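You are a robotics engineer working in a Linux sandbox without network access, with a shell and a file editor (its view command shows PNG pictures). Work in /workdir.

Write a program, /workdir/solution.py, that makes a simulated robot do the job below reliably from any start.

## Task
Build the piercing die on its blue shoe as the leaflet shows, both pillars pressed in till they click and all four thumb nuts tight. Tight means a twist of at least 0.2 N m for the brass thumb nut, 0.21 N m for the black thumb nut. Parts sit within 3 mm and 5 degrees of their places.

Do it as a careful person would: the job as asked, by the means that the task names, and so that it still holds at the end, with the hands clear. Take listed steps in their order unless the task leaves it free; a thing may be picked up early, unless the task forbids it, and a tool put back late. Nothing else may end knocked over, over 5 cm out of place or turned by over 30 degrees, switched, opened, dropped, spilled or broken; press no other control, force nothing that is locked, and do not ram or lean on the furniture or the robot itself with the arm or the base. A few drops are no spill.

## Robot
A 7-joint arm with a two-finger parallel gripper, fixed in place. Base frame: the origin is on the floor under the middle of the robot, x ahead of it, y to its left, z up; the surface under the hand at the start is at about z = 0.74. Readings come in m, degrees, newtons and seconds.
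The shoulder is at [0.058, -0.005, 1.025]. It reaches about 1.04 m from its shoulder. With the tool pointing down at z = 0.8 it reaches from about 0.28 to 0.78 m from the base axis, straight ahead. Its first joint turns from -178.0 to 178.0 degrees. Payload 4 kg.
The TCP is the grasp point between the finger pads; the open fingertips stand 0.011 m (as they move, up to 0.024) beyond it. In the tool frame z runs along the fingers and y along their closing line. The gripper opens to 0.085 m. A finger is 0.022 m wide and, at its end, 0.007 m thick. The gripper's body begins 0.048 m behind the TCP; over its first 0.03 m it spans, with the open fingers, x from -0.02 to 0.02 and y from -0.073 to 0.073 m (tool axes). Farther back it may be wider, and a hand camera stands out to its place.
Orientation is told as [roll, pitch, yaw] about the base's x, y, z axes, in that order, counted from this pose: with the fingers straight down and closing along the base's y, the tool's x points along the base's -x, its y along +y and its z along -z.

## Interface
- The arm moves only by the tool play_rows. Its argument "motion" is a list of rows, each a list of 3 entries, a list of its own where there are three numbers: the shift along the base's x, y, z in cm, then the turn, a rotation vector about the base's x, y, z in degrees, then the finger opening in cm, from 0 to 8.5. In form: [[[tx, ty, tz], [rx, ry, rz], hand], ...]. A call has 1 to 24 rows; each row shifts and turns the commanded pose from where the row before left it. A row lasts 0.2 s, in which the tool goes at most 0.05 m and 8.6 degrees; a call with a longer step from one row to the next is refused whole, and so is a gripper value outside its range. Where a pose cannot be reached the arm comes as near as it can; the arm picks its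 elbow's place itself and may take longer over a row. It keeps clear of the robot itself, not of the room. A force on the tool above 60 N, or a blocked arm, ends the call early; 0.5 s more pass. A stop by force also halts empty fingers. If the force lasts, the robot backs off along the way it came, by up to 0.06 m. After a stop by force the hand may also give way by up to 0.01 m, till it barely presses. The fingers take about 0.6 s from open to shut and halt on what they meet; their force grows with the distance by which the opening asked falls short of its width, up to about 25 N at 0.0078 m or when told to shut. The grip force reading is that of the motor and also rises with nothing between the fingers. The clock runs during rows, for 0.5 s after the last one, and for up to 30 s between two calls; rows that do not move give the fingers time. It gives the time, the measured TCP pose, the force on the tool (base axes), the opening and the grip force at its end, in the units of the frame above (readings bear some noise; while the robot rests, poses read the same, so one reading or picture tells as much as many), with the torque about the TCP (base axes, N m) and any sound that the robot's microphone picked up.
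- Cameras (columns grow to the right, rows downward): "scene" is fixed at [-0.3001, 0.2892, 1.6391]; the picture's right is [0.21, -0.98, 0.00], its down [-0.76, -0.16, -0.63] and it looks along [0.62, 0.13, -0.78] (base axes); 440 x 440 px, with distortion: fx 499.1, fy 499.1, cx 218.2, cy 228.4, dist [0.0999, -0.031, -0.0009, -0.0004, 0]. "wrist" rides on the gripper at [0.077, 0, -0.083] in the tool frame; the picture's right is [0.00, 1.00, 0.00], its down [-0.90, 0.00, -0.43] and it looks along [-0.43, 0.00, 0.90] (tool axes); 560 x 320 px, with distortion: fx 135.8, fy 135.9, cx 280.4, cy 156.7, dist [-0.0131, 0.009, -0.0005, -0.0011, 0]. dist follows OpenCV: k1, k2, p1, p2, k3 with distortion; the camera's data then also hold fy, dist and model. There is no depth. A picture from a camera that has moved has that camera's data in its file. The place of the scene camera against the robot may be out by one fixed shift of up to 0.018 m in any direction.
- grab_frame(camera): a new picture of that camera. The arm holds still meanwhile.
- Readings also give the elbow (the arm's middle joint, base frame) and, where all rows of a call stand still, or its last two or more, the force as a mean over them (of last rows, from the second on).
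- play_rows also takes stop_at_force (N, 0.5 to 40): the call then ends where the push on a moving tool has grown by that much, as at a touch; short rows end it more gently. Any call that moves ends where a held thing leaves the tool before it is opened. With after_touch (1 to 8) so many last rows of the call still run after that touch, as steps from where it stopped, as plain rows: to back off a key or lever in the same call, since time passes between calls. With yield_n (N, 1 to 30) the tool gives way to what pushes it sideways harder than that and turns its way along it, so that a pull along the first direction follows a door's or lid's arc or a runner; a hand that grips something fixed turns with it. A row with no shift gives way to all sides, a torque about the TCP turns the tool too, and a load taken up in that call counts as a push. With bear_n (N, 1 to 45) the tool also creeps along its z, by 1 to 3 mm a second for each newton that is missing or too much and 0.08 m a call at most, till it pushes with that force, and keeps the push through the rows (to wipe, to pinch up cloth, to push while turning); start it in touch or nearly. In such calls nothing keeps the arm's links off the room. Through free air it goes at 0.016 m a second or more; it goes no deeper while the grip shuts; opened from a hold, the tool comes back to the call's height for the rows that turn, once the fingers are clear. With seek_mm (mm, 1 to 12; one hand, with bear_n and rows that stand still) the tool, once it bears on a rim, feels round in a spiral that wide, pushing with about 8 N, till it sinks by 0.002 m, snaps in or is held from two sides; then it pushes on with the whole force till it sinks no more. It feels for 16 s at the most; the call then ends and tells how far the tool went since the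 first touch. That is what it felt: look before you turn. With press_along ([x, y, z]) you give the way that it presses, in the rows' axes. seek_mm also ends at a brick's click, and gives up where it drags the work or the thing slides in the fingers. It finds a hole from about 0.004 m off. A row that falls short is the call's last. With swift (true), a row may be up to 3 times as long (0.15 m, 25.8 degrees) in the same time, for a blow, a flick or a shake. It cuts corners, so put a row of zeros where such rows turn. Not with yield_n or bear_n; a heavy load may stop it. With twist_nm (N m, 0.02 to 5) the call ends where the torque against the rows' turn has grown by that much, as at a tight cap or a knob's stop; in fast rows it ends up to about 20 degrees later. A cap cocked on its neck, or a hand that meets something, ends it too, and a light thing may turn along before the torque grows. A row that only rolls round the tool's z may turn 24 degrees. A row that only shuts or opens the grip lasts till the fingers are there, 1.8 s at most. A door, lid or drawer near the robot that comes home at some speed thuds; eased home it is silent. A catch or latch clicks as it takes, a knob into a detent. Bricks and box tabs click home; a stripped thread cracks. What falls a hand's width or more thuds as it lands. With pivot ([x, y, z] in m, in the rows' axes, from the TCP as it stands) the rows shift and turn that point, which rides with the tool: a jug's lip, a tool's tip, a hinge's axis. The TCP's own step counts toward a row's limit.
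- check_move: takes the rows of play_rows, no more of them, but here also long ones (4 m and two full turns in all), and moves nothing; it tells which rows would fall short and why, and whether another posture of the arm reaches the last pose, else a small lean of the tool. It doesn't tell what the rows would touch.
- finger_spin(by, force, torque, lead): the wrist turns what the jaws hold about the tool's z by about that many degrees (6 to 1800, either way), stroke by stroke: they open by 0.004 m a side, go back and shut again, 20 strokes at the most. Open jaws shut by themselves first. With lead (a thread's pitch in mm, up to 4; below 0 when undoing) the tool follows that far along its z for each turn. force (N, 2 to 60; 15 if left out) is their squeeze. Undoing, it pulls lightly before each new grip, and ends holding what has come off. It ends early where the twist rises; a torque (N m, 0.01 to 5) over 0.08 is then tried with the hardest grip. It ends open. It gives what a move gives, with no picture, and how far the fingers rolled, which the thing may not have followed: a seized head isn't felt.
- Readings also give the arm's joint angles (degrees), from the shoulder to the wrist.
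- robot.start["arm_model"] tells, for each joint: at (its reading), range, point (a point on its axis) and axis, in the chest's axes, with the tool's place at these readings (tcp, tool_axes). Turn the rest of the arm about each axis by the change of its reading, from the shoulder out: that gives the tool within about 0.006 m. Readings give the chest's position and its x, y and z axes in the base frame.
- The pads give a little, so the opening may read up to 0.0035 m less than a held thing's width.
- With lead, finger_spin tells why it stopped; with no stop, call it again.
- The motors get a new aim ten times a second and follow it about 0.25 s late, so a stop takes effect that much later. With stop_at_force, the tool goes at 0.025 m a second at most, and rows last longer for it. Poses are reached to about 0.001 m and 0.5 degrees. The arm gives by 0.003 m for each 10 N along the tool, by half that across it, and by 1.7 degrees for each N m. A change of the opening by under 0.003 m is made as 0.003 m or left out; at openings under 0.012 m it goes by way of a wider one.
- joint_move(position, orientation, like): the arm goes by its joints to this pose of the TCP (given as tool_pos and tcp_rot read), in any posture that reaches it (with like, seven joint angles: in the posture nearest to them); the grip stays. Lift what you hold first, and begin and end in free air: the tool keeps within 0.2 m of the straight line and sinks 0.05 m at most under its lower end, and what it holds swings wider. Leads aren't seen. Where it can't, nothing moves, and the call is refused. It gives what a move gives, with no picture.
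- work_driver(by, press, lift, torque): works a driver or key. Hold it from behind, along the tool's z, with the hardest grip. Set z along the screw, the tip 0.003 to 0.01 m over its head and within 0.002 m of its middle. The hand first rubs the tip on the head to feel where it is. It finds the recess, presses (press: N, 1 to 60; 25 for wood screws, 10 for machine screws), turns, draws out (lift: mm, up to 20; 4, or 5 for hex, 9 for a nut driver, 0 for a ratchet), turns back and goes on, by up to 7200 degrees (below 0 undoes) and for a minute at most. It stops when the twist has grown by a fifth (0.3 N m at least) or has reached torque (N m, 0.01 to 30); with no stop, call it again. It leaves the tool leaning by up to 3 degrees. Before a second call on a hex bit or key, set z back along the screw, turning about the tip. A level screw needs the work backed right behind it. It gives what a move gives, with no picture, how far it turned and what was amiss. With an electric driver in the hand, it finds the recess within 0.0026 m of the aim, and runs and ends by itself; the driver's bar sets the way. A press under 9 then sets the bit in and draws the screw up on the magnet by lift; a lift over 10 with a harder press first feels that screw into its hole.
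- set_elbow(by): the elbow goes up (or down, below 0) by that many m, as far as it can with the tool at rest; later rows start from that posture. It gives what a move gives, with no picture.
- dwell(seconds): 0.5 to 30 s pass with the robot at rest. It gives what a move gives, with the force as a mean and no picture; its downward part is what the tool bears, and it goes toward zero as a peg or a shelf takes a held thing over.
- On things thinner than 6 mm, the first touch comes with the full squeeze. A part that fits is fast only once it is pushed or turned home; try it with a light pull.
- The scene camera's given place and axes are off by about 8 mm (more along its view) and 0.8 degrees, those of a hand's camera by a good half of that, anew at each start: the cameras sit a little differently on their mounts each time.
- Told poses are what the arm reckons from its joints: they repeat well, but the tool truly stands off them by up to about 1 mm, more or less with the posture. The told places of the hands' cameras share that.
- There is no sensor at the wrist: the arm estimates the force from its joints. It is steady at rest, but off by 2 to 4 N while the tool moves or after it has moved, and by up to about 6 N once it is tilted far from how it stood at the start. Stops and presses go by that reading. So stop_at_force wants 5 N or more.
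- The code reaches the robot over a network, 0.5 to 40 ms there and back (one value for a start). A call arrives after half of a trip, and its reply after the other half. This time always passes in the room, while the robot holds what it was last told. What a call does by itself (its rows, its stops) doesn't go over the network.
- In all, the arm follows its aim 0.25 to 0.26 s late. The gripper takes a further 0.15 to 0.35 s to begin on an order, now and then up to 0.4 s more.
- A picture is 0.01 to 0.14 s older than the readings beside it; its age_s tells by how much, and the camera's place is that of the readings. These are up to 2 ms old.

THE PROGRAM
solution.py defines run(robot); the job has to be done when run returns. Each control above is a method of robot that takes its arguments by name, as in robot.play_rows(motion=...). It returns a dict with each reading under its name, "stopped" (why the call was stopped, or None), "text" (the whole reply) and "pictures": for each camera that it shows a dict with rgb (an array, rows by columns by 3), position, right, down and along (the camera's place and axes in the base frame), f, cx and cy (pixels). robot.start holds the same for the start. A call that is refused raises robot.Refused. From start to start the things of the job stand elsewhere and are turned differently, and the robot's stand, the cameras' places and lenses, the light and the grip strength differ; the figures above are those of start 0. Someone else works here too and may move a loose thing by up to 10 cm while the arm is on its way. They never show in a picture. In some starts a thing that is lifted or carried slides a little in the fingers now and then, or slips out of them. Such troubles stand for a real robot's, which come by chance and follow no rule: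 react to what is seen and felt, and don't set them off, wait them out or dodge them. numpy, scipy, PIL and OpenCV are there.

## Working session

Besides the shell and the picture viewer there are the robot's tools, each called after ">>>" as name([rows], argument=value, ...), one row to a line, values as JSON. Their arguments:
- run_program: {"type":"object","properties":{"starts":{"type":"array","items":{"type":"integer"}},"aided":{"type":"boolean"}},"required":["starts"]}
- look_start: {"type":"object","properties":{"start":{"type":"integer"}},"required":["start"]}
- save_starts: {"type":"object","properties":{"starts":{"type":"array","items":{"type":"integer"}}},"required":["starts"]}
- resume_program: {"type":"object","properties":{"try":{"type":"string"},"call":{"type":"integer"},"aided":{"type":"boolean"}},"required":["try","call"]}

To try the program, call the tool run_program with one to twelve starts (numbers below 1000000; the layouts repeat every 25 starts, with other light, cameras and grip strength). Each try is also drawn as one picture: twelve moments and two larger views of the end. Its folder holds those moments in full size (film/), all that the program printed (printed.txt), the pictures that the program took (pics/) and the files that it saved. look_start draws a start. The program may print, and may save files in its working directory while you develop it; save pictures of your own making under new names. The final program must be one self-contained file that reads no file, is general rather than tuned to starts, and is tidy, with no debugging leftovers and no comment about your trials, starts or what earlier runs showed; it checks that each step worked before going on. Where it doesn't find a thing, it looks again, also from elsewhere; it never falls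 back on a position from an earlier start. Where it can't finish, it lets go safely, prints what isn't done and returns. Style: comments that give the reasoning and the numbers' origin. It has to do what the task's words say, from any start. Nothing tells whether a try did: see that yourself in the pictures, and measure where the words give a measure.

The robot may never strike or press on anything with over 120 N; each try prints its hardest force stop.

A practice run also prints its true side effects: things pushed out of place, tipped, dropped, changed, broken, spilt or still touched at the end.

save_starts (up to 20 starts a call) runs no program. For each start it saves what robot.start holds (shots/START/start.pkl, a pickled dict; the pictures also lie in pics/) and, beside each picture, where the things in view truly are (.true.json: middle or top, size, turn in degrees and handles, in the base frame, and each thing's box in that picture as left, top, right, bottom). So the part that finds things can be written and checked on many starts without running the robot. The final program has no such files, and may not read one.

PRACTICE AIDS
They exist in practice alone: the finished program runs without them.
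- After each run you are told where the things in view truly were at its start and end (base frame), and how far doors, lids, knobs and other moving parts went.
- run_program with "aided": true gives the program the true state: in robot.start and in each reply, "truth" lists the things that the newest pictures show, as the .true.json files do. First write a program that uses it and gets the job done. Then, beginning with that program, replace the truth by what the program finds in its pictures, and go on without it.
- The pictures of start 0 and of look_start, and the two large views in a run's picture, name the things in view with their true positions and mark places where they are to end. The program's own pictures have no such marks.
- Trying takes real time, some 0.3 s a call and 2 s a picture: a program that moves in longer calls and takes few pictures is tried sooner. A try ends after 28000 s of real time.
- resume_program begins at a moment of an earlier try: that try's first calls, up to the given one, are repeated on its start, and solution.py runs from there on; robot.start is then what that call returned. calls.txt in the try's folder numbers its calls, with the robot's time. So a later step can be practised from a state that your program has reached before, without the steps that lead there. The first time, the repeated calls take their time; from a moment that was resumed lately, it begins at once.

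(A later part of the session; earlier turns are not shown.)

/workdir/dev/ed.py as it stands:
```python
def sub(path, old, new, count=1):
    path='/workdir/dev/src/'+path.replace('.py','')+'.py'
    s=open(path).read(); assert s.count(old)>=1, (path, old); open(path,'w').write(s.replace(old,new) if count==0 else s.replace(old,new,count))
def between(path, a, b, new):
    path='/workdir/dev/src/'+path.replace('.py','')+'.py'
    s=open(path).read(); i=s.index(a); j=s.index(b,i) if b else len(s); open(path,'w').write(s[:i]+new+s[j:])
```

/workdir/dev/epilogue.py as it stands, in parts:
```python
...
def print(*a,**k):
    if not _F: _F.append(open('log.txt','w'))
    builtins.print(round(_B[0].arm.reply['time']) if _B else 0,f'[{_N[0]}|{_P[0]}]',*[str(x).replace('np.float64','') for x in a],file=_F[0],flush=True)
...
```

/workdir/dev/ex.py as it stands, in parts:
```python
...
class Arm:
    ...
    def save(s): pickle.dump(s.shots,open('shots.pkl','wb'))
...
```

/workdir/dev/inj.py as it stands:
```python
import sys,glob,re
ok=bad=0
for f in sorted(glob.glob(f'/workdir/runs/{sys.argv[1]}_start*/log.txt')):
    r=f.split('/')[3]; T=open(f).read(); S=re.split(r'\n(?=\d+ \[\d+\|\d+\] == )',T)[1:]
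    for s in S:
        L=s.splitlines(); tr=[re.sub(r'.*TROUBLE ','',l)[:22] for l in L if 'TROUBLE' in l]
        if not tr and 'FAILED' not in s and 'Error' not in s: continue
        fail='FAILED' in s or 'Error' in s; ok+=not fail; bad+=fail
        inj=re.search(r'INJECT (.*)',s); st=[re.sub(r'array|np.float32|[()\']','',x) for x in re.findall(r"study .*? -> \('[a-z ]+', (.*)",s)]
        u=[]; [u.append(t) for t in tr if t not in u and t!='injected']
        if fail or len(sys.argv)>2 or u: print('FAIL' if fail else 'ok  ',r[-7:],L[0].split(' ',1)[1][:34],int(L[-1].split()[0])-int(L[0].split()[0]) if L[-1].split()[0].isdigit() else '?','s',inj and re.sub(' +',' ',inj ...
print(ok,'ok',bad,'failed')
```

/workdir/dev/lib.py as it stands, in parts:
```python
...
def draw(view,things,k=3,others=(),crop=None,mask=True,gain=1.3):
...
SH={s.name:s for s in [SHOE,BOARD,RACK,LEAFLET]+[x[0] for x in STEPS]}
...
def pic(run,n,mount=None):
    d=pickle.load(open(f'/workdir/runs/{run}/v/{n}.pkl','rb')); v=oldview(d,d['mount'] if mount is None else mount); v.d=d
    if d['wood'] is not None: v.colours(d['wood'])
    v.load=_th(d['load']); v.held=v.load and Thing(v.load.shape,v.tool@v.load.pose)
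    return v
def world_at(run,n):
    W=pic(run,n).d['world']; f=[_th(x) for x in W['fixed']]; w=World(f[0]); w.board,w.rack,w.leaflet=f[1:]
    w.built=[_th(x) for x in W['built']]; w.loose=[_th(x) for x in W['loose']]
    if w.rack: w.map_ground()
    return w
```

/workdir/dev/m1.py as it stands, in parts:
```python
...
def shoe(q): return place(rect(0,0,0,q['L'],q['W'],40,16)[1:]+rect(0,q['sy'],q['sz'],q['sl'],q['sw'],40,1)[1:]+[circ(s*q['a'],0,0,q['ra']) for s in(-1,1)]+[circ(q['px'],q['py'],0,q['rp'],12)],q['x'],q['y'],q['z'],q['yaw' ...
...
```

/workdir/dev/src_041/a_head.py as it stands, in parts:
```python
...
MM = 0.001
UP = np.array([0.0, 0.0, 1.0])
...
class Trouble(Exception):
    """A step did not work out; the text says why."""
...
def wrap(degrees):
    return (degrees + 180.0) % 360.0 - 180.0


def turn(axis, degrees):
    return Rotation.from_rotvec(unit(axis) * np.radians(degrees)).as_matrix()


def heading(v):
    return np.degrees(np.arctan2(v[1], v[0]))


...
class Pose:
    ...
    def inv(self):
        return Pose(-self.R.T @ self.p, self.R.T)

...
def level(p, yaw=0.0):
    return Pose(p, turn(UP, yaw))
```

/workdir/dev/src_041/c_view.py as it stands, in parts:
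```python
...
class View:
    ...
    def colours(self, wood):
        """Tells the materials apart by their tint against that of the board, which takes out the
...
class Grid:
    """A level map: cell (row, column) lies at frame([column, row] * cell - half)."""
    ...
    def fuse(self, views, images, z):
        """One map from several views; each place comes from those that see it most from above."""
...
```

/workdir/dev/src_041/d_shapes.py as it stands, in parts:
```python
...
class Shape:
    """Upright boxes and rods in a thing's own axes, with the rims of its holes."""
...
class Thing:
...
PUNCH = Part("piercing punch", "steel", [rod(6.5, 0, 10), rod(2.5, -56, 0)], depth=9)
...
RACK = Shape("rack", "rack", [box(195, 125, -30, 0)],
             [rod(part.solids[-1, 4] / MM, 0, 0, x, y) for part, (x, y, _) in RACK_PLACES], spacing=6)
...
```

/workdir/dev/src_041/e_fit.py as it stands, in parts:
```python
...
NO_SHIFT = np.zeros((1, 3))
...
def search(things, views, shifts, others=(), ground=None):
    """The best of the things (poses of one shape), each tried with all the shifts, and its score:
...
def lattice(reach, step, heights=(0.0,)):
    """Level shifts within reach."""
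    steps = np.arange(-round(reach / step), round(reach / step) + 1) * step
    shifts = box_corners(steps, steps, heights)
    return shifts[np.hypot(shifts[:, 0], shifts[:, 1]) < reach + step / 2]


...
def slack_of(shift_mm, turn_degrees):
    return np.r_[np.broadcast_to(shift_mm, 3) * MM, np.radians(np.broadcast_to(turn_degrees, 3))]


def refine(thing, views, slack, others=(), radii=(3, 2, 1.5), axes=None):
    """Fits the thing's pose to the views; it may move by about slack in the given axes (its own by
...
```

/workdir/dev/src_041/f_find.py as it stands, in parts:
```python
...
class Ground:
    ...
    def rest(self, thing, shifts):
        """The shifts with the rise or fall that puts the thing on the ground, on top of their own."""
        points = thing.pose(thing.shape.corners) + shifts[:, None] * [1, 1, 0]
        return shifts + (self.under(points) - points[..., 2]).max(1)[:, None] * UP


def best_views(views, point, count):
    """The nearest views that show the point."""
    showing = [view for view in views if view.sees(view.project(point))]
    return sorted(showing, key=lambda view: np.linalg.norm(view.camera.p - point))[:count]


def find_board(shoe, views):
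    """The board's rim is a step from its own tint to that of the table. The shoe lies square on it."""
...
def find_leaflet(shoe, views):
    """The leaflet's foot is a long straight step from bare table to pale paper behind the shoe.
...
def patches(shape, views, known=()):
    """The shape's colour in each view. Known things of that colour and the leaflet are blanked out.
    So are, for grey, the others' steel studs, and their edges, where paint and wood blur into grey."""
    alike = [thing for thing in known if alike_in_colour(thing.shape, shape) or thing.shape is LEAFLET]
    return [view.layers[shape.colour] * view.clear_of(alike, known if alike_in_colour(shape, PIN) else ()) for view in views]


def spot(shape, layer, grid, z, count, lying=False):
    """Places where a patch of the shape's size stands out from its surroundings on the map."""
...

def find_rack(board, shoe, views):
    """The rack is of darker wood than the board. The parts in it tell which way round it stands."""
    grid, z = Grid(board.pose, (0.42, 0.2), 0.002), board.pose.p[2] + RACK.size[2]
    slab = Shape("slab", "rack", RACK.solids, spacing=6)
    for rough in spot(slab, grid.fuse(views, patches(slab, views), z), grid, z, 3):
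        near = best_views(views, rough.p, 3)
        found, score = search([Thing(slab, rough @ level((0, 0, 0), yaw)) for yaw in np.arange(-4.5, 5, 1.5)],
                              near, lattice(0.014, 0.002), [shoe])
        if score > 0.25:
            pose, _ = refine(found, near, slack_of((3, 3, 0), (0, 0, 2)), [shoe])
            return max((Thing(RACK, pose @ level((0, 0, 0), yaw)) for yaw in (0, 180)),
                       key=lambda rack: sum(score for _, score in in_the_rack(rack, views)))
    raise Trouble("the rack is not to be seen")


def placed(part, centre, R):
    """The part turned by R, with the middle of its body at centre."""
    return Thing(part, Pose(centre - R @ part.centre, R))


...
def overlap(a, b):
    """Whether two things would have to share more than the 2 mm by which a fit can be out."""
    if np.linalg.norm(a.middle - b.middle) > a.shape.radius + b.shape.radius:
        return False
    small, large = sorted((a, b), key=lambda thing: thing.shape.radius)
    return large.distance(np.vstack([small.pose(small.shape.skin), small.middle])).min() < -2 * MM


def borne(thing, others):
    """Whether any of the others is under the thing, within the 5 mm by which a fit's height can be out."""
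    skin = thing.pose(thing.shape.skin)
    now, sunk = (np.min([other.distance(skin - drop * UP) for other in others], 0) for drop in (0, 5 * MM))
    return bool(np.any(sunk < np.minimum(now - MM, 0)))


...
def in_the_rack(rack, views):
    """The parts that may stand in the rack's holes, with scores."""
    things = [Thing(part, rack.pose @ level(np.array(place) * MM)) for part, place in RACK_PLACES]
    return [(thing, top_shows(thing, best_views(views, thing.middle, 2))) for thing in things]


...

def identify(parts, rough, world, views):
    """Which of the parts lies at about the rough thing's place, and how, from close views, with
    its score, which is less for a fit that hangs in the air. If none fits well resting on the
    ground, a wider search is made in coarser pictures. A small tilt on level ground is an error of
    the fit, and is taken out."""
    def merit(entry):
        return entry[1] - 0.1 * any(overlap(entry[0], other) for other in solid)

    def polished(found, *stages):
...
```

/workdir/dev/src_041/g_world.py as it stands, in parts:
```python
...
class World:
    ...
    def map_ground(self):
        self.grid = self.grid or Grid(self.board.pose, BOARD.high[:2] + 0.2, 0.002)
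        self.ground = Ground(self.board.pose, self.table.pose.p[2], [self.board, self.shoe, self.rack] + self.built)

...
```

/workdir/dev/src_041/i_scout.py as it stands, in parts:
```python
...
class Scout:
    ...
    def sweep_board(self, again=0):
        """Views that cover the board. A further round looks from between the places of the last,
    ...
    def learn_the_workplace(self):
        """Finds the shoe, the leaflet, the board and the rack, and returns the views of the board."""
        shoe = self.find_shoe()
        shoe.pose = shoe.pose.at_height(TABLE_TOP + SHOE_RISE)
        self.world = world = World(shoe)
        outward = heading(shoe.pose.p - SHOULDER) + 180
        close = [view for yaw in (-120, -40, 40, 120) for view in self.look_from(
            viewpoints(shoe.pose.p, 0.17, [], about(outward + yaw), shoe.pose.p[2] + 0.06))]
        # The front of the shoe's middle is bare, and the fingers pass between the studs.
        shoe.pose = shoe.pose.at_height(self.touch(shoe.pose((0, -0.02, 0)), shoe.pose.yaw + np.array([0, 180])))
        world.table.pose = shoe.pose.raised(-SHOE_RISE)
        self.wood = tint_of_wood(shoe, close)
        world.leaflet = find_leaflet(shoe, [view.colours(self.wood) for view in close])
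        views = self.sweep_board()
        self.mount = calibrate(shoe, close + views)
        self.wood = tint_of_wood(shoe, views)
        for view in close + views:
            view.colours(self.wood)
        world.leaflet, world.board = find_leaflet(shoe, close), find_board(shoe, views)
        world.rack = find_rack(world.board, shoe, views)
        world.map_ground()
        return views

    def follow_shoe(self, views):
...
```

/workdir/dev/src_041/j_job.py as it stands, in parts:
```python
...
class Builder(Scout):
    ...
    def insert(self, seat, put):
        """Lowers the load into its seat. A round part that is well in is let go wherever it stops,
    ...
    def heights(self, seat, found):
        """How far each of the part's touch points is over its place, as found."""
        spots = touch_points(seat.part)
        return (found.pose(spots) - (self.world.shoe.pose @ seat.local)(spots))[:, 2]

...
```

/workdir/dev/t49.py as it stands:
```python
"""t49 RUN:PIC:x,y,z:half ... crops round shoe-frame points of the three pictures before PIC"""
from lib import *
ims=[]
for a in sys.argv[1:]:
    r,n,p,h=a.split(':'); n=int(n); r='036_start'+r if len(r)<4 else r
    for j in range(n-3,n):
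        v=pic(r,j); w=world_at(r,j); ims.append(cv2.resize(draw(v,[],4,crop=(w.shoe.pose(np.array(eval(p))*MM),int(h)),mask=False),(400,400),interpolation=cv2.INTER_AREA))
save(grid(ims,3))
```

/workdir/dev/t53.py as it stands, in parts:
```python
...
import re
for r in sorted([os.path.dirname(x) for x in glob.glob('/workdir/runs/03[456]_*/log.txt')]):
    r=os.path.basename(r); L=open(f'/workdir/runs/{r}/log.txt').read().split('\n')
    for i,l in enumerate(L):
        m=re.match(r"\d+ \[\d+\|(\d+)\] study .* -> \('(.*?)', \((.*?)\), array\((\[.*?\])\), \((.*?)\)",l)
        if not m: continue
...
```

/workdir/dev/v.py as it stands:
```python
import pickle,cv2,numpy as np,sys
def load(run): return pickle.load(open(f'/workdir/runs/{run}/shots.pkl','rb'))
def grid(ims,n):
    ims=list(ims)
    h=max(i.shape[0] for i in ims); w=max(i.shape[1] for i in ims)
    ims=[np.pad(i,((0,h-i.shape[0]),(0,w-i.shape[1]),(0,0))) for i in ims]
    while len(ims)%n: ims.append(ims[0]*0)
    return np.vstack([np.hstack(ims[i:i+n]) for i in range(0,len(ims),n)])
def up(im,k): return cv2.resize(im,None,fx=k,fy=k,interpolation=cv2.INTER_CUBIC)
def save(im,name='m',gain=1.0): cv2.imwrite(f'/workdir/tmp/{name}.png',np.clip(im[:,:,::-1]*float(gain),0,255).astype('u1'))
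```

View /workdir/tmp/m.png

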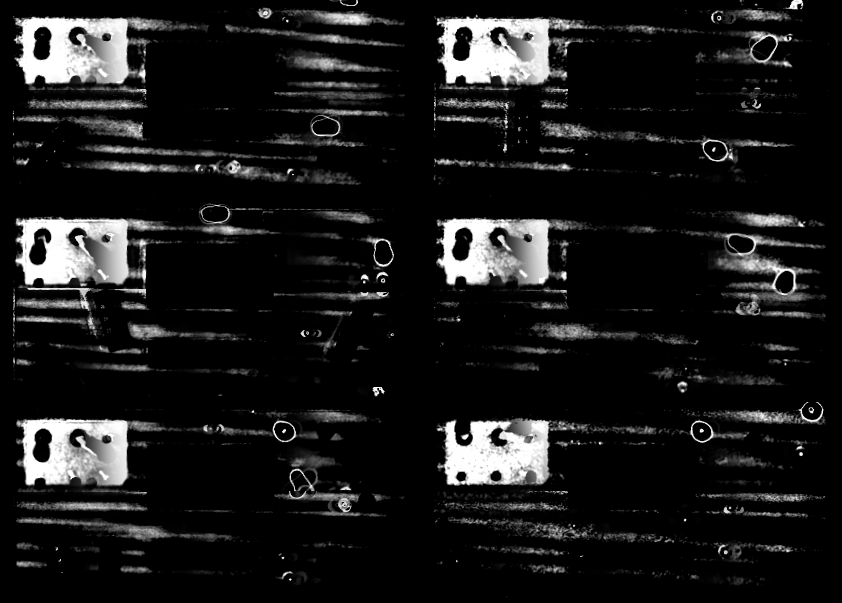

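```bash
cd /workdir/dev; cat > /tmp/e6.py <<'EOF'
import sys; sys.path.insert(0,'/workdir/dev')
from ed import *
between('f_find','def find_rack(','def placed(','''def find_rack(board, shoe, views):
    """The rack is of darker wood than the board, but so is a shadow. The heads of the parts in it
    tell the right fit, and which way round it stands. None if they do not show."""
    def heads(rack):
        return np.mean([score for _, score in in_the_rack(rack, views)])
    grid, z = Grid(board.pose, (0.42, 0.2), 0.002), board.pose.p[2] + RACK.size[2]
    slab, racks = Shape("slab", "rack", RACK.solids, spacing=6), []
    for rough in spot(slab, grid.fuse(views, patches(slab, views), z), grid, z, 3):
        near = best_views(views, rough.p, 3)
        found, _ = search([Thing(slab, rough @ level((0, 0, 0), yaw)) for yaw in np.arange(-4.5, 5, 1.5)],
                          near, lattice(0.03, 0.002), [shoe])
        pose, _ = refine(found, near, slack_of((3, 3, 0), (0, 0, 2)), [shoe])
        racks += [Thing(RACK, pose @ level((0, 0, 0), yaw)) for yaw in (0, 180)]
    return max((rack for rack in racks if heads(rack) > 0.4), key=heads, default=None)


''')
sub('i_scout','''        world.leaflet, world.board = find_leaflet(shoe, close), find_board(shoe, views)
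        world.rack = find_rack(world.board, shoe, views)
        world.map_ground()
        return views
''','''        world.leaflet = find_leaflet(shoe, close)
        for again in range(3):
            views = self.sweep_board(again) if again else views
            world.board = find_board(shoe, views)
            world.rack = find_rack(world.board, shoe, views)
            if world.rack:
                world.map_ground()
                return views
        raise Trouble("the rack is not to be seen")
''')
EOF
python3 /tmp/e6.py; cat > t57.py <<'EOF'
"""board, leaflet, rack over all saved surveys"""
from lib import *
from lib import _th
part=int(sys.argv[1])
for i,f in enumerate(sorted(glob.glob('/workdir/runs/0[234]*/v/14.pkl'))):
    r=f.split('/')[3]
    if i%2!=part or int(r[:3])<28: continue
    d=pic(r,14).d; d0=pic(r,0).d
    if d0['world'] or not d['world'] or not d['world']['fixed'][2]: continue
    w=world_at(r,14); shoe=w.shoe
    ks=[k for k in range(14) if pic(r,k).d['world'] and pic(r,k).d['world']['fixed'][3] and not pic(r,k).d['world']['fixed'][1]]
    views=[pic(r,k,d['mount']).colours(d['wood']) for k in ks]
    t0=time.time(); board=find_board(shoe,views); rack=find_rack(board,shoe,views)
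    f=lambda t:np.r_[(shoe.pose.inv()(t.pose.p)*1000)[:2],wrap(heading(t.pose.R[:,0])-shoe.pose.yaw)].round(1).tolist()
    print(r,len(ks),f(board),f(w.leaflet),rack and (f(rack),round(float(min(s for _,s in in_the_rack(rack,views))),2)),round(time.time()-t0,1),flush=True)
EOF
(python3 t57.py 0 > /tmp/a0 2>&1 & python3 t57.py 1 > /tmp/a1 2>&1; wait); cat /tmp/a0 /tmp/a1 | sort > /tmp/a; wc -l /tmp/a; python3 - <<'EOF'
import re,numpy as np
R=[]
for l in open('/tmp/a'):
    n=[float(x) for x in re.findall(r'-?\d+\.?\d*',l.split(' ',1)[1])]
    if len(n)!=12: print('ODD',l.strip()); continue
    R.append((l.split()[0],n))
A=np.array([n for _,n in R]); m=np.median(A,0); print(m); print(A.min(0)); print(A.max(0))
tol=np.array([.5,3,3,1,60,15,8,2,2,1,.35,9])
for (r,n) in R:
    if (abs(np.array(n)-m)>tol).any(): print(r,n)
EOF
```

```text
72 /tmp/a
[ 8.000e+00  2.000e-01 -5.010e+01  0.000e+00  1.050e+01  1.860e+02
  0.000e+00 -2.725e+02  4.740e+01  1.500e-01  8.250e-01  2.600e+00]
[ 8.000e+00 -8.000e-01 -5.030e+01 -1.000e-01 -3.900e+01  1.530e+02
 -7.000e+00 -2.729e+02  4.660e+01  0.000e+00  6.100e-01  2.200e+00]
[   8.      1.4   -49.8    -0.     51.    210.      8.   -272.     47.8
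    0.4     0.93    2.9 ]
028_start14 [8.0, 0.0, -50.1, 0.0, 36.0, 207.0, 2.0, -272.5, 47.3, 0.0, 0.85, 2.6]
028_start22 [8.0, 0.1, -50.1, -0.0, 15.0, 162.0, 1.0, -272.5, 47.5, 0.3, 0.87, 2.6]
028_start24 [8.0, 0.5, -50.1, -0.1, -3.0, 153.0, 0.0, -272.4, 47.2, 0.0, 0.68, 2.6]
028_start25 [8.0, -0.3, -50.0, 0.0, 48.0, 210.0, 7.0, -272.4, 47.7, -0.0, 0.86, 2.5]
030_start24 [8.0, 0.5, -50.2, -0.1, -3.0, 153.0, 0.0, -272.2, 47.4, 0.1, 0.67, 2.4]
031_start50 [8.0, 0.1, -50.2, -0.0, 48.0, 210.0, 7.0, -272.3, 47.4, 0.1, 0.81, 2.3]
031_start51 [8.0, -0.1, -50.1, -0.0, 12.0, 165.0, 0.0, -272.4, 47.2, 0.1, 0.83, 2.6]
031_start61 [8.0, -0.4, -50.2, -0.0, 33.0, 159.0, 0.0, -272.4, 47.7, 0.1, 0.84, 2.5]
034_start63 [8.0, 0.3, -50.1, 0.0, 9.0, 204.0, -7.0, -272.7, 46.6, 0.2, 0.82, 2.7]
034_start64 [8.0, 0.2, -49.9, -0.0, 33.0, 207.0, 2.0, -272.7, 47.8, -0.0, 0.87, 2.6]
034_start72 [8.0, 0.2, -50.0, -0.0, 18.0, 162.0, 2.0, -272.5, 47.5, 0.4, 0.82, 2.5]
035_start74 [8.0, -0.0, -50.2, -0.0, 3.0, 156.0, 0.0, -272.4, 47.3, 0.1, 0.91, 2.6]
035_start75 [8.0, 0.2, -49.9, 0.0, 30.0, 207.0, 6.0, -272.5, 47.4, 0.3, 0.78, 2.6]
035_start76 [8.0, 0.3, -50.1, -0.0, 9.0, 165.0, 0.0, -272.5, 47.7, 0.2, 0.84, 2.3]
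036_start86 [8.0, 0.3, -50.0, -0.0, 33.0, 159.0, 0.0, -272.4, 47.5, 0.1, 0.93, 2.7]
036_start88 [8.0, 0.4, -50.0, 0.0, 9.0, 204.0, -7.0, -272.9, 47.1, 0.2, 0.79, 2.7]
036_start89 [8.0, -0.2, -50.2, -0.0, 33.0, 207.0, 2.0, -272.6, 47.6, 0.2, 0.84, 2.6]
036_start97 [8.0, 0.1, -50.1, 0.0, 18.0, 162.0, 2.0, -272.4, 47.2, 0.2, 0.85, 2.7]
041_start100 [8.0, 0.4, -50.1, 0.0, 51.0, 210.0, 6.0, -272.9, 47.5, 0.1, 0.78, 2.6]
041_start101 [8.0, -0.1, -50.1, -0.0, 12.0, 165.0, 0.0, -272.3, 47.6, 0.0, 0.85, 2.4]
041_start99 [8.0, 0.3, -50.0, -0.0, 3.0, 156.0, 0.0, -272.5, 47.0, 0.2, 0.76, 2.2]
```

```bash
cd /workdir; python3 dev/inj.py 041 2>&1 | tail -16 | cut -c1-260; echo; grep -n "" runs/041_start103/log.txt | sed -n '/== 9 guide/,$p' | grep -v "aim\|gauge\|slide\|shoe\|again" | cut -c1-150 | tail -34
```

```text
FAIL tart102 [2250|781] == 12 punch holder 0.0 868 s 6 13 [ -5. -40. 158.]  [] | 0.18, [-154.7, 12.3, 40.9], 36.2, -71
FAIL tart103 [372|87] == 9 guide pillar 100.0 785 s 10 26 [-69. 72. 166.]  ['the fingers have no ro'] | 0.49, [ 7.7, 156. , -21.3], 93.3, -8
ok   tart104 [590|120] == 17 black thumb nut -5 220 s 9 35 [156. 114. 174.]  ['it slipped out of the '] | 0.59, [218.9, 129. , -15. ], 0.0, -59
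ok   tart106 [349|81] == 7 brass thumb nut 50.0 93 s None  ['it is no longer where '] | 0.63, [ 91. , -110.9, -15. ], 0.0, -4
ok   tart107 [430|120] == 3 die button 0.0 114 s None  ['the arm was held up (s'] | 0.53, [115.7, -81.5, -14. ], 0.0, 10
ok   tart107 [870|224] == 13 piercing punch -26 522 s 16 23 [-43. 4. 215.]  ['it slipped out of the '] | 0.37, [-222.1, 12.2, 10.8], 4.8, -38
ok   tart107 [1114|288] == 14 piercing punch 0. 606 s 15 27 [-109. 21. 214.] asideasideaside ['the arm was held up (s'] | 0.54, [-94.4, 116.1, -16.8], 87.3, 44
FAIL tart107 [1374|351] == 15 piercing punch 26 458 s None aside ['the fingers did not cl'] | 0.43, [-123. , 90.6, -13.3], 78.9, 219
ok   tart107 [1609|426] == 18 black thumb nut 5 152 s None  ['the arm was held up (s'] | 0.56, [ 64.5, -93.1, -15. ], 0.0, 54
ok   tart108 [119|33] == 2 die button -26.0 93 s None  ['it is no longer where '] | 0.6, [ -25.5, -119.3, -14. ], 0.0, 34
FAIL tart109 [98|37] == 0 stop pin 0.0 3369 s None  ['it is no longer where ', 'the fingers have no ro'] | 0.26, [-336.8, 7.2, 11.4], 6.6, 130
FAIL tart109 [2064|733] == 14 piercing punch 0. 1005 s None  ['the fingers met someth', 'the fingers did not cl', 'it is no longer where '] | 0.32, [437.3, 4.3, -12.7], 121.2, -86
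FAIL tart109 [2457|880] == 15 piercing punch 26 2102 s None aside ['the fingers have no ro', 'the fingers did not cl', 'the fingers met someth'] | 0.23, [402.8, 17.8, -19.3], 86.9, -88
ok   start98 [343|76] == 7 brass thumb nut 50.0 156 s None aside ['it slipped out of the '] | 0.57, [-189.1, -102.6, -15. ], 0.0, 182
ok   start98 [510|118] == 9 guide pillar 100.0 416 s 15 26 [ 20. 37. 165.]  ['it is not home'] | 0.35, [ 78.2, 172.8, -16.4], 102.9, -10
56 ok 7 failed

165:824 [444|106] touched -25.3
166:832 [446|106] touched -24.7
167:860 [463|114] TROUBLE the fingers have no room to take it
170:891 [476|117] seated 0.08 [0.5 0.5 0. ] 0.0
171:905 [480|117] touched -25.0
172:912 [482|117] touched -25.4
173:941 [499|125] TROUBLE the fingers have no room to take it
176:972 [512|128] seated 0.18 [0.5 0.  0. ] 0.0
177:986 [516|128] touched -25.0
178:994 [518|128] touched -25.0
179:1022 [535|136] TROUBLE the fingers have no room to take it
182:1053 [548|139] seated 0.18 [-0.5 -0.5  2. ] 0.0
183:1067 [552|139] touched -25.5
184:1074 [554|139] touched -25.2
185:1102 [571|147] TROUBLE the fingers have no room to take it
188:1134 [584|150] seated 0.18 [0. 0. 1.] 0.0
189:1148 [588|150] touched -25.1
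190:1155 [590|150] touched -25.0
191:1183 [607|158] TROUBLE the fingers have no room to take it
194:1214 [620|161] seated 0.18 [0.  0.5 1. ] 0.0
195:1228 [624|161] touched -25.3
196:1235 [626|161] touched -24.7
197:1264 [643|169] TROUBLE the fingers have no room to take it
200:1294 [656|172] seated 0.18 [0. 0. 1.] 0.0
201:1308 [660|172] touched -25.0
202:1316 [662|172] touched -24.9
203:1344 [679|180] TROUBLE the fingers have no room to take it
206:1374 [692|183] seated 0.18 [-0.5 -0.5  1. ] 0.0
207:1388 [696|183] touched -25.0
208:1396 [698|183] touched -25.2
209:1424 [715|191] TROUBLE the fingers have no room to take it
210:1434 [719|191] FAILED guide pillar guide pillar: the fingers have no room to take it
211:1434 [719|191] Stopped: guide pillar: the fingers have no room to take it. Not fitted: guide pillar, die spring, die spring, punch holder, piercin
212:1437 [723|191] END
```

```bash
cd /workdir; grep -n "" runs/041_start107/log.txt | sed -n '/== 13 pierc/,/== 16/p' | grep -v "aim\|gauge\|slide\|shoe\|again\|seated\|peck" | cut -c1-165; grep "held up" runs/041_*/log.txt | cut -c1-250; cd dev; python3 t49.py 041_start103:103:8,156,-21:75 
```

```text
293:1758 [870|224] == 13 piercing punch -26.0
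294:1758 [870|224] plan piercing punch 0.0 0.1 lean 0 0 wrist 4 51
295:1764 [873|225] take [-0.1  0.3  0. ] joints [ 64.  56. -21.  47.  18.  79.  -4.]
296:1770 [876|225] grip 0.0128 [ 0.5 -0.6  0. ]
298:1770 [878|226]    < play_rows None stopped in row 7: the held thing left the tool; the commanded pose is now the measured one
299:1771 [878|226] TROUBLE it slipped out of the fingers
300:1828 [906|237] study piercing punch -> ('piercing punch', (0.37), array([-222.1,   12.2,   10.8]), (4.8), -38)
301:1828 [906|237] plan piercing punch 0.1 0.1 lean 0 0 wrist 30 51
302:1840 [909|238] take [0.3 0.6 0. ] joints [ 69.  61. -24.  36.  21.  85.  22.]
303:1846 [912|238] grip 0.0128 [0.2 0.3 0. ]
305:1853 [916|239] INJECT 16 23 [-43.   4. 215.]
306:1854 [917|239] TROUBLE injected
310:1895 [935|242] touched -10.0
311:1948 [960|253] study piercing punch -> ('piercing punch', (0.22), array([ 19.7,  -3.1, 114.2]), (78.6), 184)
312:1976 [969|256] study piercing punch -> ('piercing punch', (0.24), array([-58.4,   1.1, 100.5]), (49.9), -51)
313:2003 [978|259] study piercing punch -> ('piercing punch', (0.21), array([-58.5,  21.1, 110.1]), (146.6), -19)
314:2030 [987|262] study piercing punch -> ('piercing punch', (0.29), array([-28.2,  17.7, 109.8]), (153.6), -3)
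315:2070 [1004|270] study piercing punch -> ('piercing punch', 0.0, array([544.9, 319.6, -10.9]), (50.0), 179)
316:2070 [1004|270] study piercing punch -> ('piercing punch', 0.0, array([554. , 330.1, -10.9]), (50.0), 194)
317:2099 [1012|273] study piercing punch -> ('piercing punch', (0.25), array([-58.1,   8.9, 109.3]), (34.5), -31)
318:2099 [1012|273] study piercing punch -> ('piercing punch', 0.0, array([535.1, 326.1, -11.9]), (120.0), -11)
319:2124 [1020|276] study piercing punch -> ('piercing punch', (0.23), array([-49.5,  29.1,  63.9]), (21.0), -104)
320:2156 [1037|284] plan piercing punch 0.1 0.1 lean 5 0 wrist -18 51
322:2164 [1040|285] take [0.4 0.2 0. ] joints [ 51.  59. -50.  56.  41.  76. -40.]
323:2170 [1043|285] grip 0.0128 [ 0.4 -0.7 -0.3]
342:2250 [1103|287] down 7.2 [0.8 2.8] [-1. -2. -1.]
343:2266 [1105|287] seek 0.1 [0.2 2.2] None
346:2280 [1114|288] touched 0.2
347:2280 [1114|288] == 14 piercing punch 0.0
348:2338 [1138|299] study piercing punch -> ('piercing punch', (0.54), array([-94.4, 116.1, -16.8]), (87.3), 44)
349:2338 [1138|299] plan piercing punch 0.2 0.8 lean 10 10 wrist -5 -72
350:2350 [1141|300] take [0.3 1.  0. ] joints [ 66.  61. -44.  47.  41.  73. -22.]
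351:2356 [1144|300] grip 0.0128 [ 0.4  0.  -0.2]
353:2359 [1148|301]    < play_rows thud None
354:2363 [1148|301] INJECT 15 27 [-109.   21.  214.]
355:2364 [1149|301] TROUBLE injected
359:2405 [1168|304] touched -10.0
360:2459 [1191|315] study piercing punch -> ('piercing punch', (0.5), array([-125.6,   30.8,    4.6]), (81.9), 7)
361:2459 [1191|315] aside piercing punch 0.6 0.1 lean 3 0 wrist -58 -90 tilt 90
363:2478 [1194|316] take [-0.4 -0.9  0. ] joints [ 57.  70.  -3.  24.   6.  84. -59.]
364:2484 [1197|316] grip 0.0128 [-0.1 -0.1  0.5]
366:2516 [1215|320] study piercing punch -> ('piercing punch', (0.47), array([-220.2, -119.9,  -16.9]), (87.6), 30)
370:2557 [1230|323] touched -9.9
371:2557 [1230|323] aside piercing punch 0.3 0.2 lean 18 10 wrist 70 79 tilt 90
373:2579 [1233|324] take [-2.1  1.3  0. ] joints [ 61.  62. -32.  47.  44.  87.  55.]
374:2584 [1236|324] grip 0.0056 [-0.1 -0.1 -0.2]
376:2587 [1239|325]    < play_rows None stopped in row 8: the held thing left the tool; the commanded pose is now the measured one
377:2589 [1239|325] TROUBLE the arm was held up (stopped in row 8: the held thing left the tool; the commanded pose is now the measured one)
381:2632 [1258|328] touched -9.9
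382:2690 [1282|339] study piercing punch -> ('piercing punch', (0.51), array([-124.2,   91.4,  -16. ]), (87.8), 217)
383:2690 [1282|339] aside piercing punch 0.1 0.1 lean 2 0 wrist 89 -91 tilt 90
385:2711 [1285|340] take [ 0.2 -0.8  0. ] joints [ 60.  46. -28.  84.  26.  57.  70.]
386:2716 [1288|340] grip 0.0128 [ 0.6  0.2 -0.7]
388:2750 [1306|344] study piercing punch -> ('piercing punch', (0.49), array([-199.6,  -97.4,  -17.6]), (85.9), 211)
392:2790 [1321|347] touched -10.0
393:2790 [1321|347] plan piercing punch 1.4 1.5 lean 56 30 wrist -117 -66
395:2809 [1325|348] take [ 1.1 -1.6  0. ] joints [ 117.   65.   29.   70.   25.   74. -124.]
396:2815 [1328|348] grip 0.0132 [-0.1  0.2 -0.1]
407:2870 [1365|350] down 8.6 [-1.8  1. ] [ 3. -0. -2.]
410:2886 [1374|351] touched -0.2
411:2886 [1374|351] == 15 piercing punch 26.0
412:2886 [1374|351] aside piercing punch 0.3 0.1 lean 2 0 wrist -67 87 tilt 90
414:2896 [1377|352] take [ 1.1 -2.1  0. ] joints [ 62.  67.  10.  31. -11.  84. -64.]
415:2902 [1380|352] grip 0.0 [0.  0.2 2.8]
416:2902 [1380|352] TROUBLE the fingers did not close on it squarely
417:2970 [1408|363] study piercing punch -> ('piercing punch', (0.43), array([-123. ,   90.6,  -13.3]), (78.9), 219)
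418:2970 [1408|363] plan piercing punch 3.4 1.9 lean 41 40 wrist -89 54
420:2987 [1412|364] take [-0.8 -1.9  0. ] joints [ 100.   58.   40.   78.    9.   37. -102.]
421:2993 [1415|364] grip 0.0 [ 0.1 -0.4 -0.5]
422:2993 [1415|364] TROUBLE the fingers did not close on it squarely
423:3052 [1442|375] study piercing punch -> ('piercing punch', (0.51), array([-151.9,  161.7,  -23.9]), (71.6), 11)
424:3052 [1442|375] plan piercing punch 2.7 2.2 lean 44 50 wrist -64 111
426:3066 [1446|376] take [ 5.2 -3.5  0. ] joints [ 30.  61. -34.  74. -14.  22. -40.]
427:3072 [1449|376] grip 0.0 [ 0.1 -0.3  0.1]
428:3072 [1449|376] TROUBLE the fingers did not close on it squarely
429:3136 [1479|387] study piercing punch -> ('piercing punch', (0.19), array([-49.8,   2.2, 109.1]), (87.2), 126)
430:3164 [1488|390] study piercing punch -> ('piercing punch', (0.2), array([-68.8,  -3.9, 101.6]), (50.4), -93)
431:3192 [1497|393] study piercing punch -> ('piercing punch', (0.23), array([-0.8, 18.6, 90.2]), (25.2), -98)
432:3232 [1514|401] study piercing punch -> ('piercing punch', 0.0, array([543.9, 317.4, -10.9]), (50.0), 182)
433:3232 [1514|401] study piercing punch -> ('piercing punch', 0.0, array([538.2, 323.6, -15.3]), (60.0), 157)
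434:3232 [1514|401] study piercing punch -> ('piercing punch', 0.0, array([-277.2,  310.5,  -25.8]), (80.0), -18)
435:3232 [1514|401] study piercing punch -> ('piercing punch', 0.0, array([557.9, 336.6, -10.9]), (50.0), 191)
436:3262 [1523|404] study piercing punch -> ('piercing punch', (0.18), array([-78.9,  -0.7, 102.1]), (50.9), -59)
437:3289 [1532|407] study piercing punch -> ('piercing punch', (0.2), array([-53.9,  -6. , 110.7]), (2.6), 216)
438:3313 [1539|410] study piercing punch -> ('piercing punch', (0.17), array([-83.3,  15.9, 100.5]), (67.6), -104)
439:3344 [1555|418] FAILED piercing punch no piercing punch is to be seen
440:3354 [1559|418] == 16 shank plate 0.0
runs/041_start102/log.txt:553 [130|48] TROUBLE the arm was held up
runs/041_start102/log.txt:6438 [2101|732] TROUBLE the arm was held up (stopped in row 5: the held thing left the tool; the commanded pose is now the measured one)
runs/041_start105/log.txt:195 [60|22] Stopped: the arm was held up. Not fitted: stop pin, die block, die button, die button, die button, stripper plate, brass thumb nut, brass thumb nut, guide pillar, guide pillar, die spring, die spring, punch holde
runs/041_start107/log.txt:949 [439|122] TROUBLE the arm was held up (stopped in row 1: the held thing left the tool; the commanded pose is now the measured one)
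runs/041_start107/log.txt:2589 [1239|325] TROUBLE the arm was held up (stopped in row 8: the held thing left the tool; the commanded pose is now the measured one)
runs/041_start107/log.txt:3467 [1618|428] TROUBLE the arm was held up (stopped in row 18: the held thing left the tool; the commanded pose is now the measured one)
```

View /workdir/tmp/m.png

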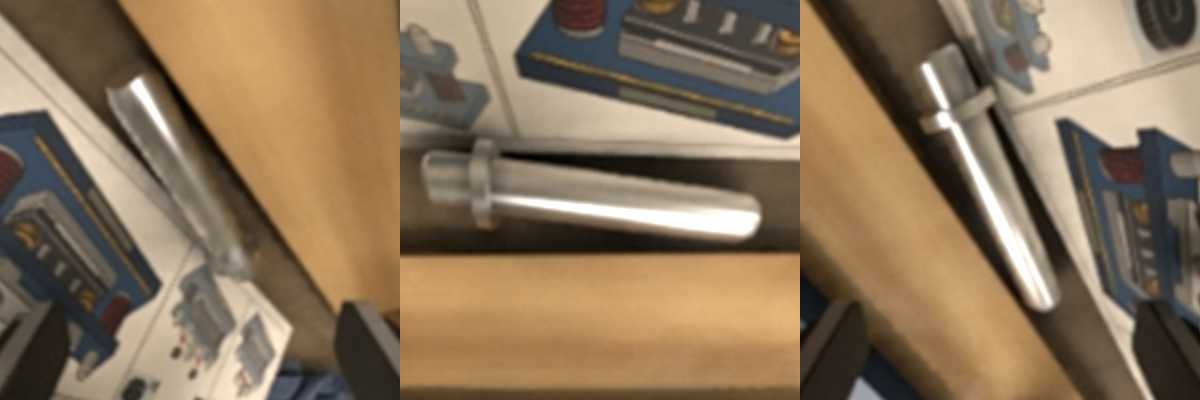

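```bash
cd /workdir/dev; cat > t58.py <<'EOF'
from lib import *
r='041_start107'; ims=[]
for n,m in ((298,299),(338,339),(351,351),(362,363),(363,363),(374,375),(375,375),(373,375)):
    v=pic(r,n); w=world_at(r,m); T=[t for t in w.loose if t.shape is PUNCH and t.pose.tilt>20]
    t=max(T,key=lambda t:w.shoe.pose.inv()(t.middle)[1])
    im=cv2.resize(draw(v,[t],4,crop=(t.middle,55),mask=False),(330,330),interpolation=cv2.INTER_AREA); cv2.putText(im,str(n),(5,20),0,.7,(255,255,0),2); ims.append(im)
save(grid(ims,4))
EOF
python3 t58.py
```

```text
(no output)
```

View /workdir/tmp/m.png

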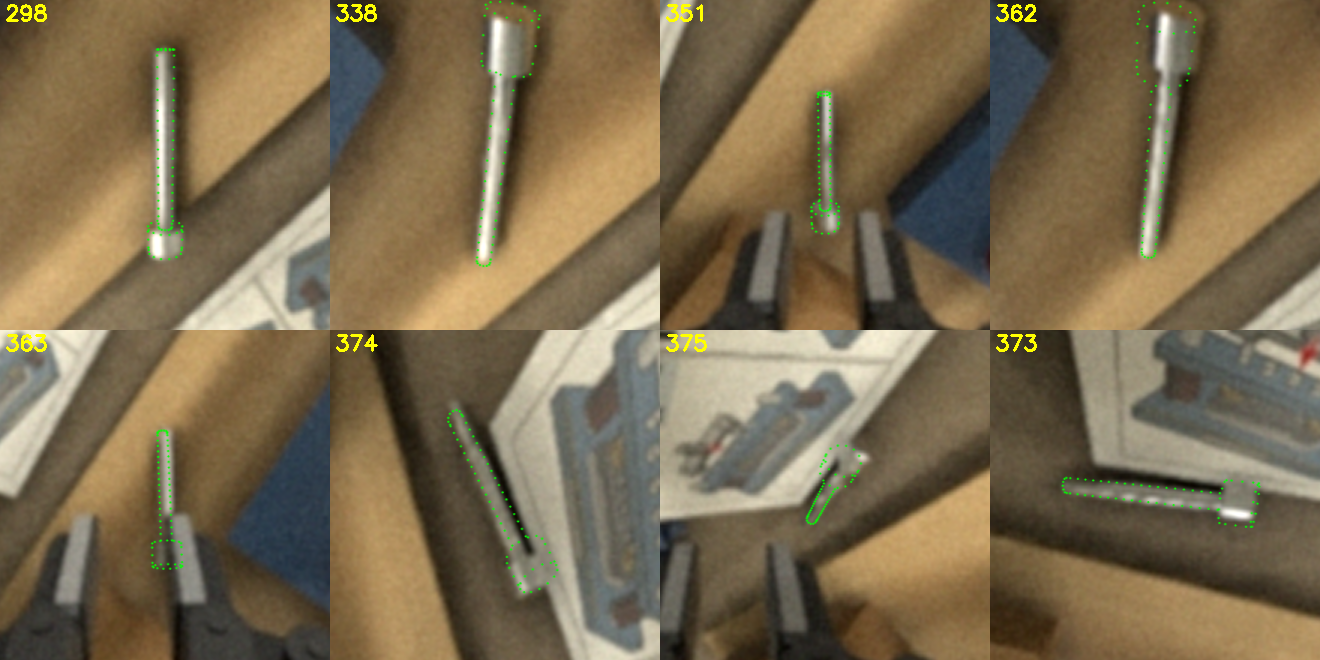

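```bash
cd /workdir/dev; sed -n '/^def refine/,/^def calibrate/p' src/e_fit.py | head -40; cat > /tmp/e7.py <<'EOF'
import sys; sys.path.insert(0,'/workdir/dev')
from ed import *
sub('f_find','''def identify(parts''','''def laid_down(thing, ground, views, around):
    """A lying rod, tipped to where its middle rests lowest and fitted anew on that level, and its
    score. Views that the arm's reach keeps close together tell little about heights."""
    across = np.cross(UP, thing.pose.axis)
    R = min((turn(across, angle) @ thing.pose.R for angle in range(-20, 21)),
            key=lambda R: ground.rest(placed(thing.shape, thing.middle, R), NO_SHIFT)[0, 2])
    laid, _ = search([placed(thing.shape, thing.middle, turn(UP, yaw) @ R) for yaw in range(-6, 7, 2)],
                     views, lattice(0.008, MM), around, ground)
    laid.pose, _ = refine(laid, views, slack_of((1, 1, 0), (0, 0, 2)), around, frame=level(laid.middle))
    return search([laid], views, NO_SHIFT, around)


def identify(parts''')
EOF
python3 /tmp/e7.py; cat > t59.py <<'EOF'
from lib import *
import re
for i,f in enumerate(sorted(glob.glob('/workdir/runs/03[456]_*/log.txt')+glob.glob('/workdir/runs/041_*/log.txt'))):
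    r=f.split('/')[3]; L=open(f).read().split('\n')
    if i%2!=int(sys.argv[1]) or r in('041_start102','041_start109'): continue
    for i,l in enumerate(L):
        m=re.match(r"\d+ \[\d+\|(\d+)\] study .* -> \('(.*?)', \((.*?)\), array\((\[.*?\])\), \((.*?)\)",l)
        if not m or not SH[m[2]].long or not 50<float(m[5])<130: continue
        n=int(m[1]); p=np.array(eval(m[4]))*MM
        try: w=world_at(r,n)
        except Exception: continue
        for t in w.loose:
            if np.linalg.norm(w.shoe.pose.inv()(t.middle)-p)<1e-3:
                V=[pic(r,k) for k in range(n-3,n)]; ar=w.near(t.middle,but=t)
                if not borne(t,[w.table,w.board]+ar): continue
                s0=search([t],V,NO_SHIFT,ar)[1]; u,s1=laid_down(t,w.ground,V,ar)
                top=lambda x:x.pose(UP*(x.shape.top-.005))
                d=((top(u)-top(t))*1000).round(1)
                g=[x.split('] ',1)[-1][:12] for x in L[i+1:i+40] if ' grip' in x][:1]
                print(r[2:].replace('_start',':'),n,m[2][-6:],(p*1000).round().astype(int).tolist(),round(t.pose.tilt),round(u.pose.tilt),round(float(s0),2),round(float(s1),2),round(float(np.hypot(*d[:2])),1),d[2],*g,'OVER'*any(overlap(u,o) for o in ar))
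EOF
(python3 t59.py 0 > /tmp/a0 2>&1 & python3 t59.py 1 > /tmp/a1 2>&1; wait); cat /tmp/a0 /tmp/a1 | sort > /tmp/a; wc -l /tmp/a; awk '{d=$(NF-2); } 1' /tmp/a | python3 -c "
import sys
n=0
for l in sys.stdin:
    a=l.split('] ')[1].split(); s0,s1,dxy,dz=map(float,a[2:6])
    if abs(s1-s0)>.04 or dxy>2 or abs(dz)>2 or 'OVER' in l: print(l.strip())
    else: n+=1
print(n,'unchanged')"
```

```text
def refine(thing, views, slack, others=(), radii=(3, 2, 1.5), axes=None):
    """Fits the thing's pose to the views; it may move by about slack in the given axes (its own by
    default). Returns the pose and the share of its edges that lie within 0.7 px of a step."""
    axes = axes or Pose(thing.middle, thing.pose.R)
    carried = axes.inv() @ thing.pose
    step, pose = np.zeros(6), thing.pose
    for radius in radii:
        edges = [Edges(view, Thing(thing.shape, pose), radius, [o for o in others if o is not thing])
                 for view in views]
        step = solve(lambda x: np.concatenate([e.misses(axes.nudged(x) @ carried) for e in edges]),
                     slack, step, radius)
        pose = axes.nudged(step) @ carried
    close = sum(np.sum(np.abs(e.misses(pose)) < 0.7) for e in edges)
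    return pose, close / max(sum(e.expected for e in edges), 8)


def calibrate(shoe, views):
16 /tmp/a
0 unchangedawk: cmd. line:1: (FILENAME=/tmp/a FNR=1) fatal: attempt to access field -1
```

```bash
cd /workdir/dev; sed -i 's/around, frame=level(laid.middle))/around, axes=level(laid.middle))/' src/f_find.py; (python3 t59.py 0 > /tmp/a0 2>&1 & python3 t59.py 1 > /tmp/a1 2>&1; wait); cat /tmp/a0 /tmp/a1 | sort > /tmp/a; wc -l /tmp/a; cat /tmp/a | python3 -c "
import sys
n=0
for l in sys.stdin:
    a=l.split('] ')[1].split(); s0,s1,dxy,dz=map(float,a[2:6])
    if abs(s1-s0)>.04 or dxy>2 or abs(dz)>2 or 'OVER' in l: print(l.strip())
    else: n+=1
print(n,'unchanged')"
```

```text
102 /tmp/a
1:107 315  punch [-126, 31, 5] 82 62 0.5 0.4 1.2 6.6 grip 0.0128
1:107 363  punch [-123, 91, -13] 79 86 0.43 0.49 2.9 -7.2 grip 0.0 [ 0
1:107 375  punch [-152, 162, -24] 72 86 0.51 0.5 1.9 -11.8 grip 0.0 [ 0
1:98 134 pillar [78, 173, -16] 103 93 0.35 0.34 2.8 5.2 grip 0.0187
1:98 152 pillar [150, 11, 3] 105 105 0.36 0.35 2.1 0.8 grip 0.0187
4:62 109 pillar [-38, 160, -15] 84 85 0.42 0.35 10.0 -0.2 grip 0.0189  OVER
4:66 186  punch [-150, 56, -15] 86 77 0.54 0.42 0.9 7.2 grip 0.0128
4:73 325  punch [-24, 29, 22] 120 100 0.41 0.34 8.9 4.8 grip 0.036 [
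6:86 154  punch [-159, 20, 1] 123 119 0.5 0.43 3.4 0.5 grip 0.0127
6:87 99 pillar [-128, 28, 15] 92 94 0.44 0.45 0.8 -3.2 grip 0.0187
6:88 164 pillar [-66, -93, -8] 92 94 0.35 0.42 5.9 -2.5 grip 0.0186
6:88 171 pillar [-38, -91, -7] 90 94 0.38 0.42 4.0 -5.7 grip 0.0186
6:88 431  punch [-87, 89, -8] 71 86 0.33 0.26 7.9 5.3 grip 0.0061
6:89 109 pillar [116, 101, -10] 94 93 0.43 0.42 0.8 2.2 grip 0.0189
6:92 126 pillar [-156, -9, -10] 93 103 0.43 0.29 9.9 1.7 grip 0.0187
6:94 233  punch [-257, 18, 16] 94 86 0.53 0.5 0.8 1.0 grip 0.0128  OVER
6:95 232  punch [239, -41, -18] 86 86 0.51 0.55 0.1 1.4 grip 0.0128
6:95 264  punch [64, -76, -3] 68 63 0.46 0.4 0.4 1.6 grip 0.0 [-0
6:95 286  punch [262, -79, -18] 86 86 0.5 0.54 0.2 0.9 grip 0.0128
6:96 122 pillar [83, 153, -14] 85 85 0.4 0.36 7.4 -0.2 grip 0.0187  OVER
6:96 185  punch [44, 105, -15] 87 86 0.53 0.47 0.2 -1.3 grip 0.0132
81 unchanged
```

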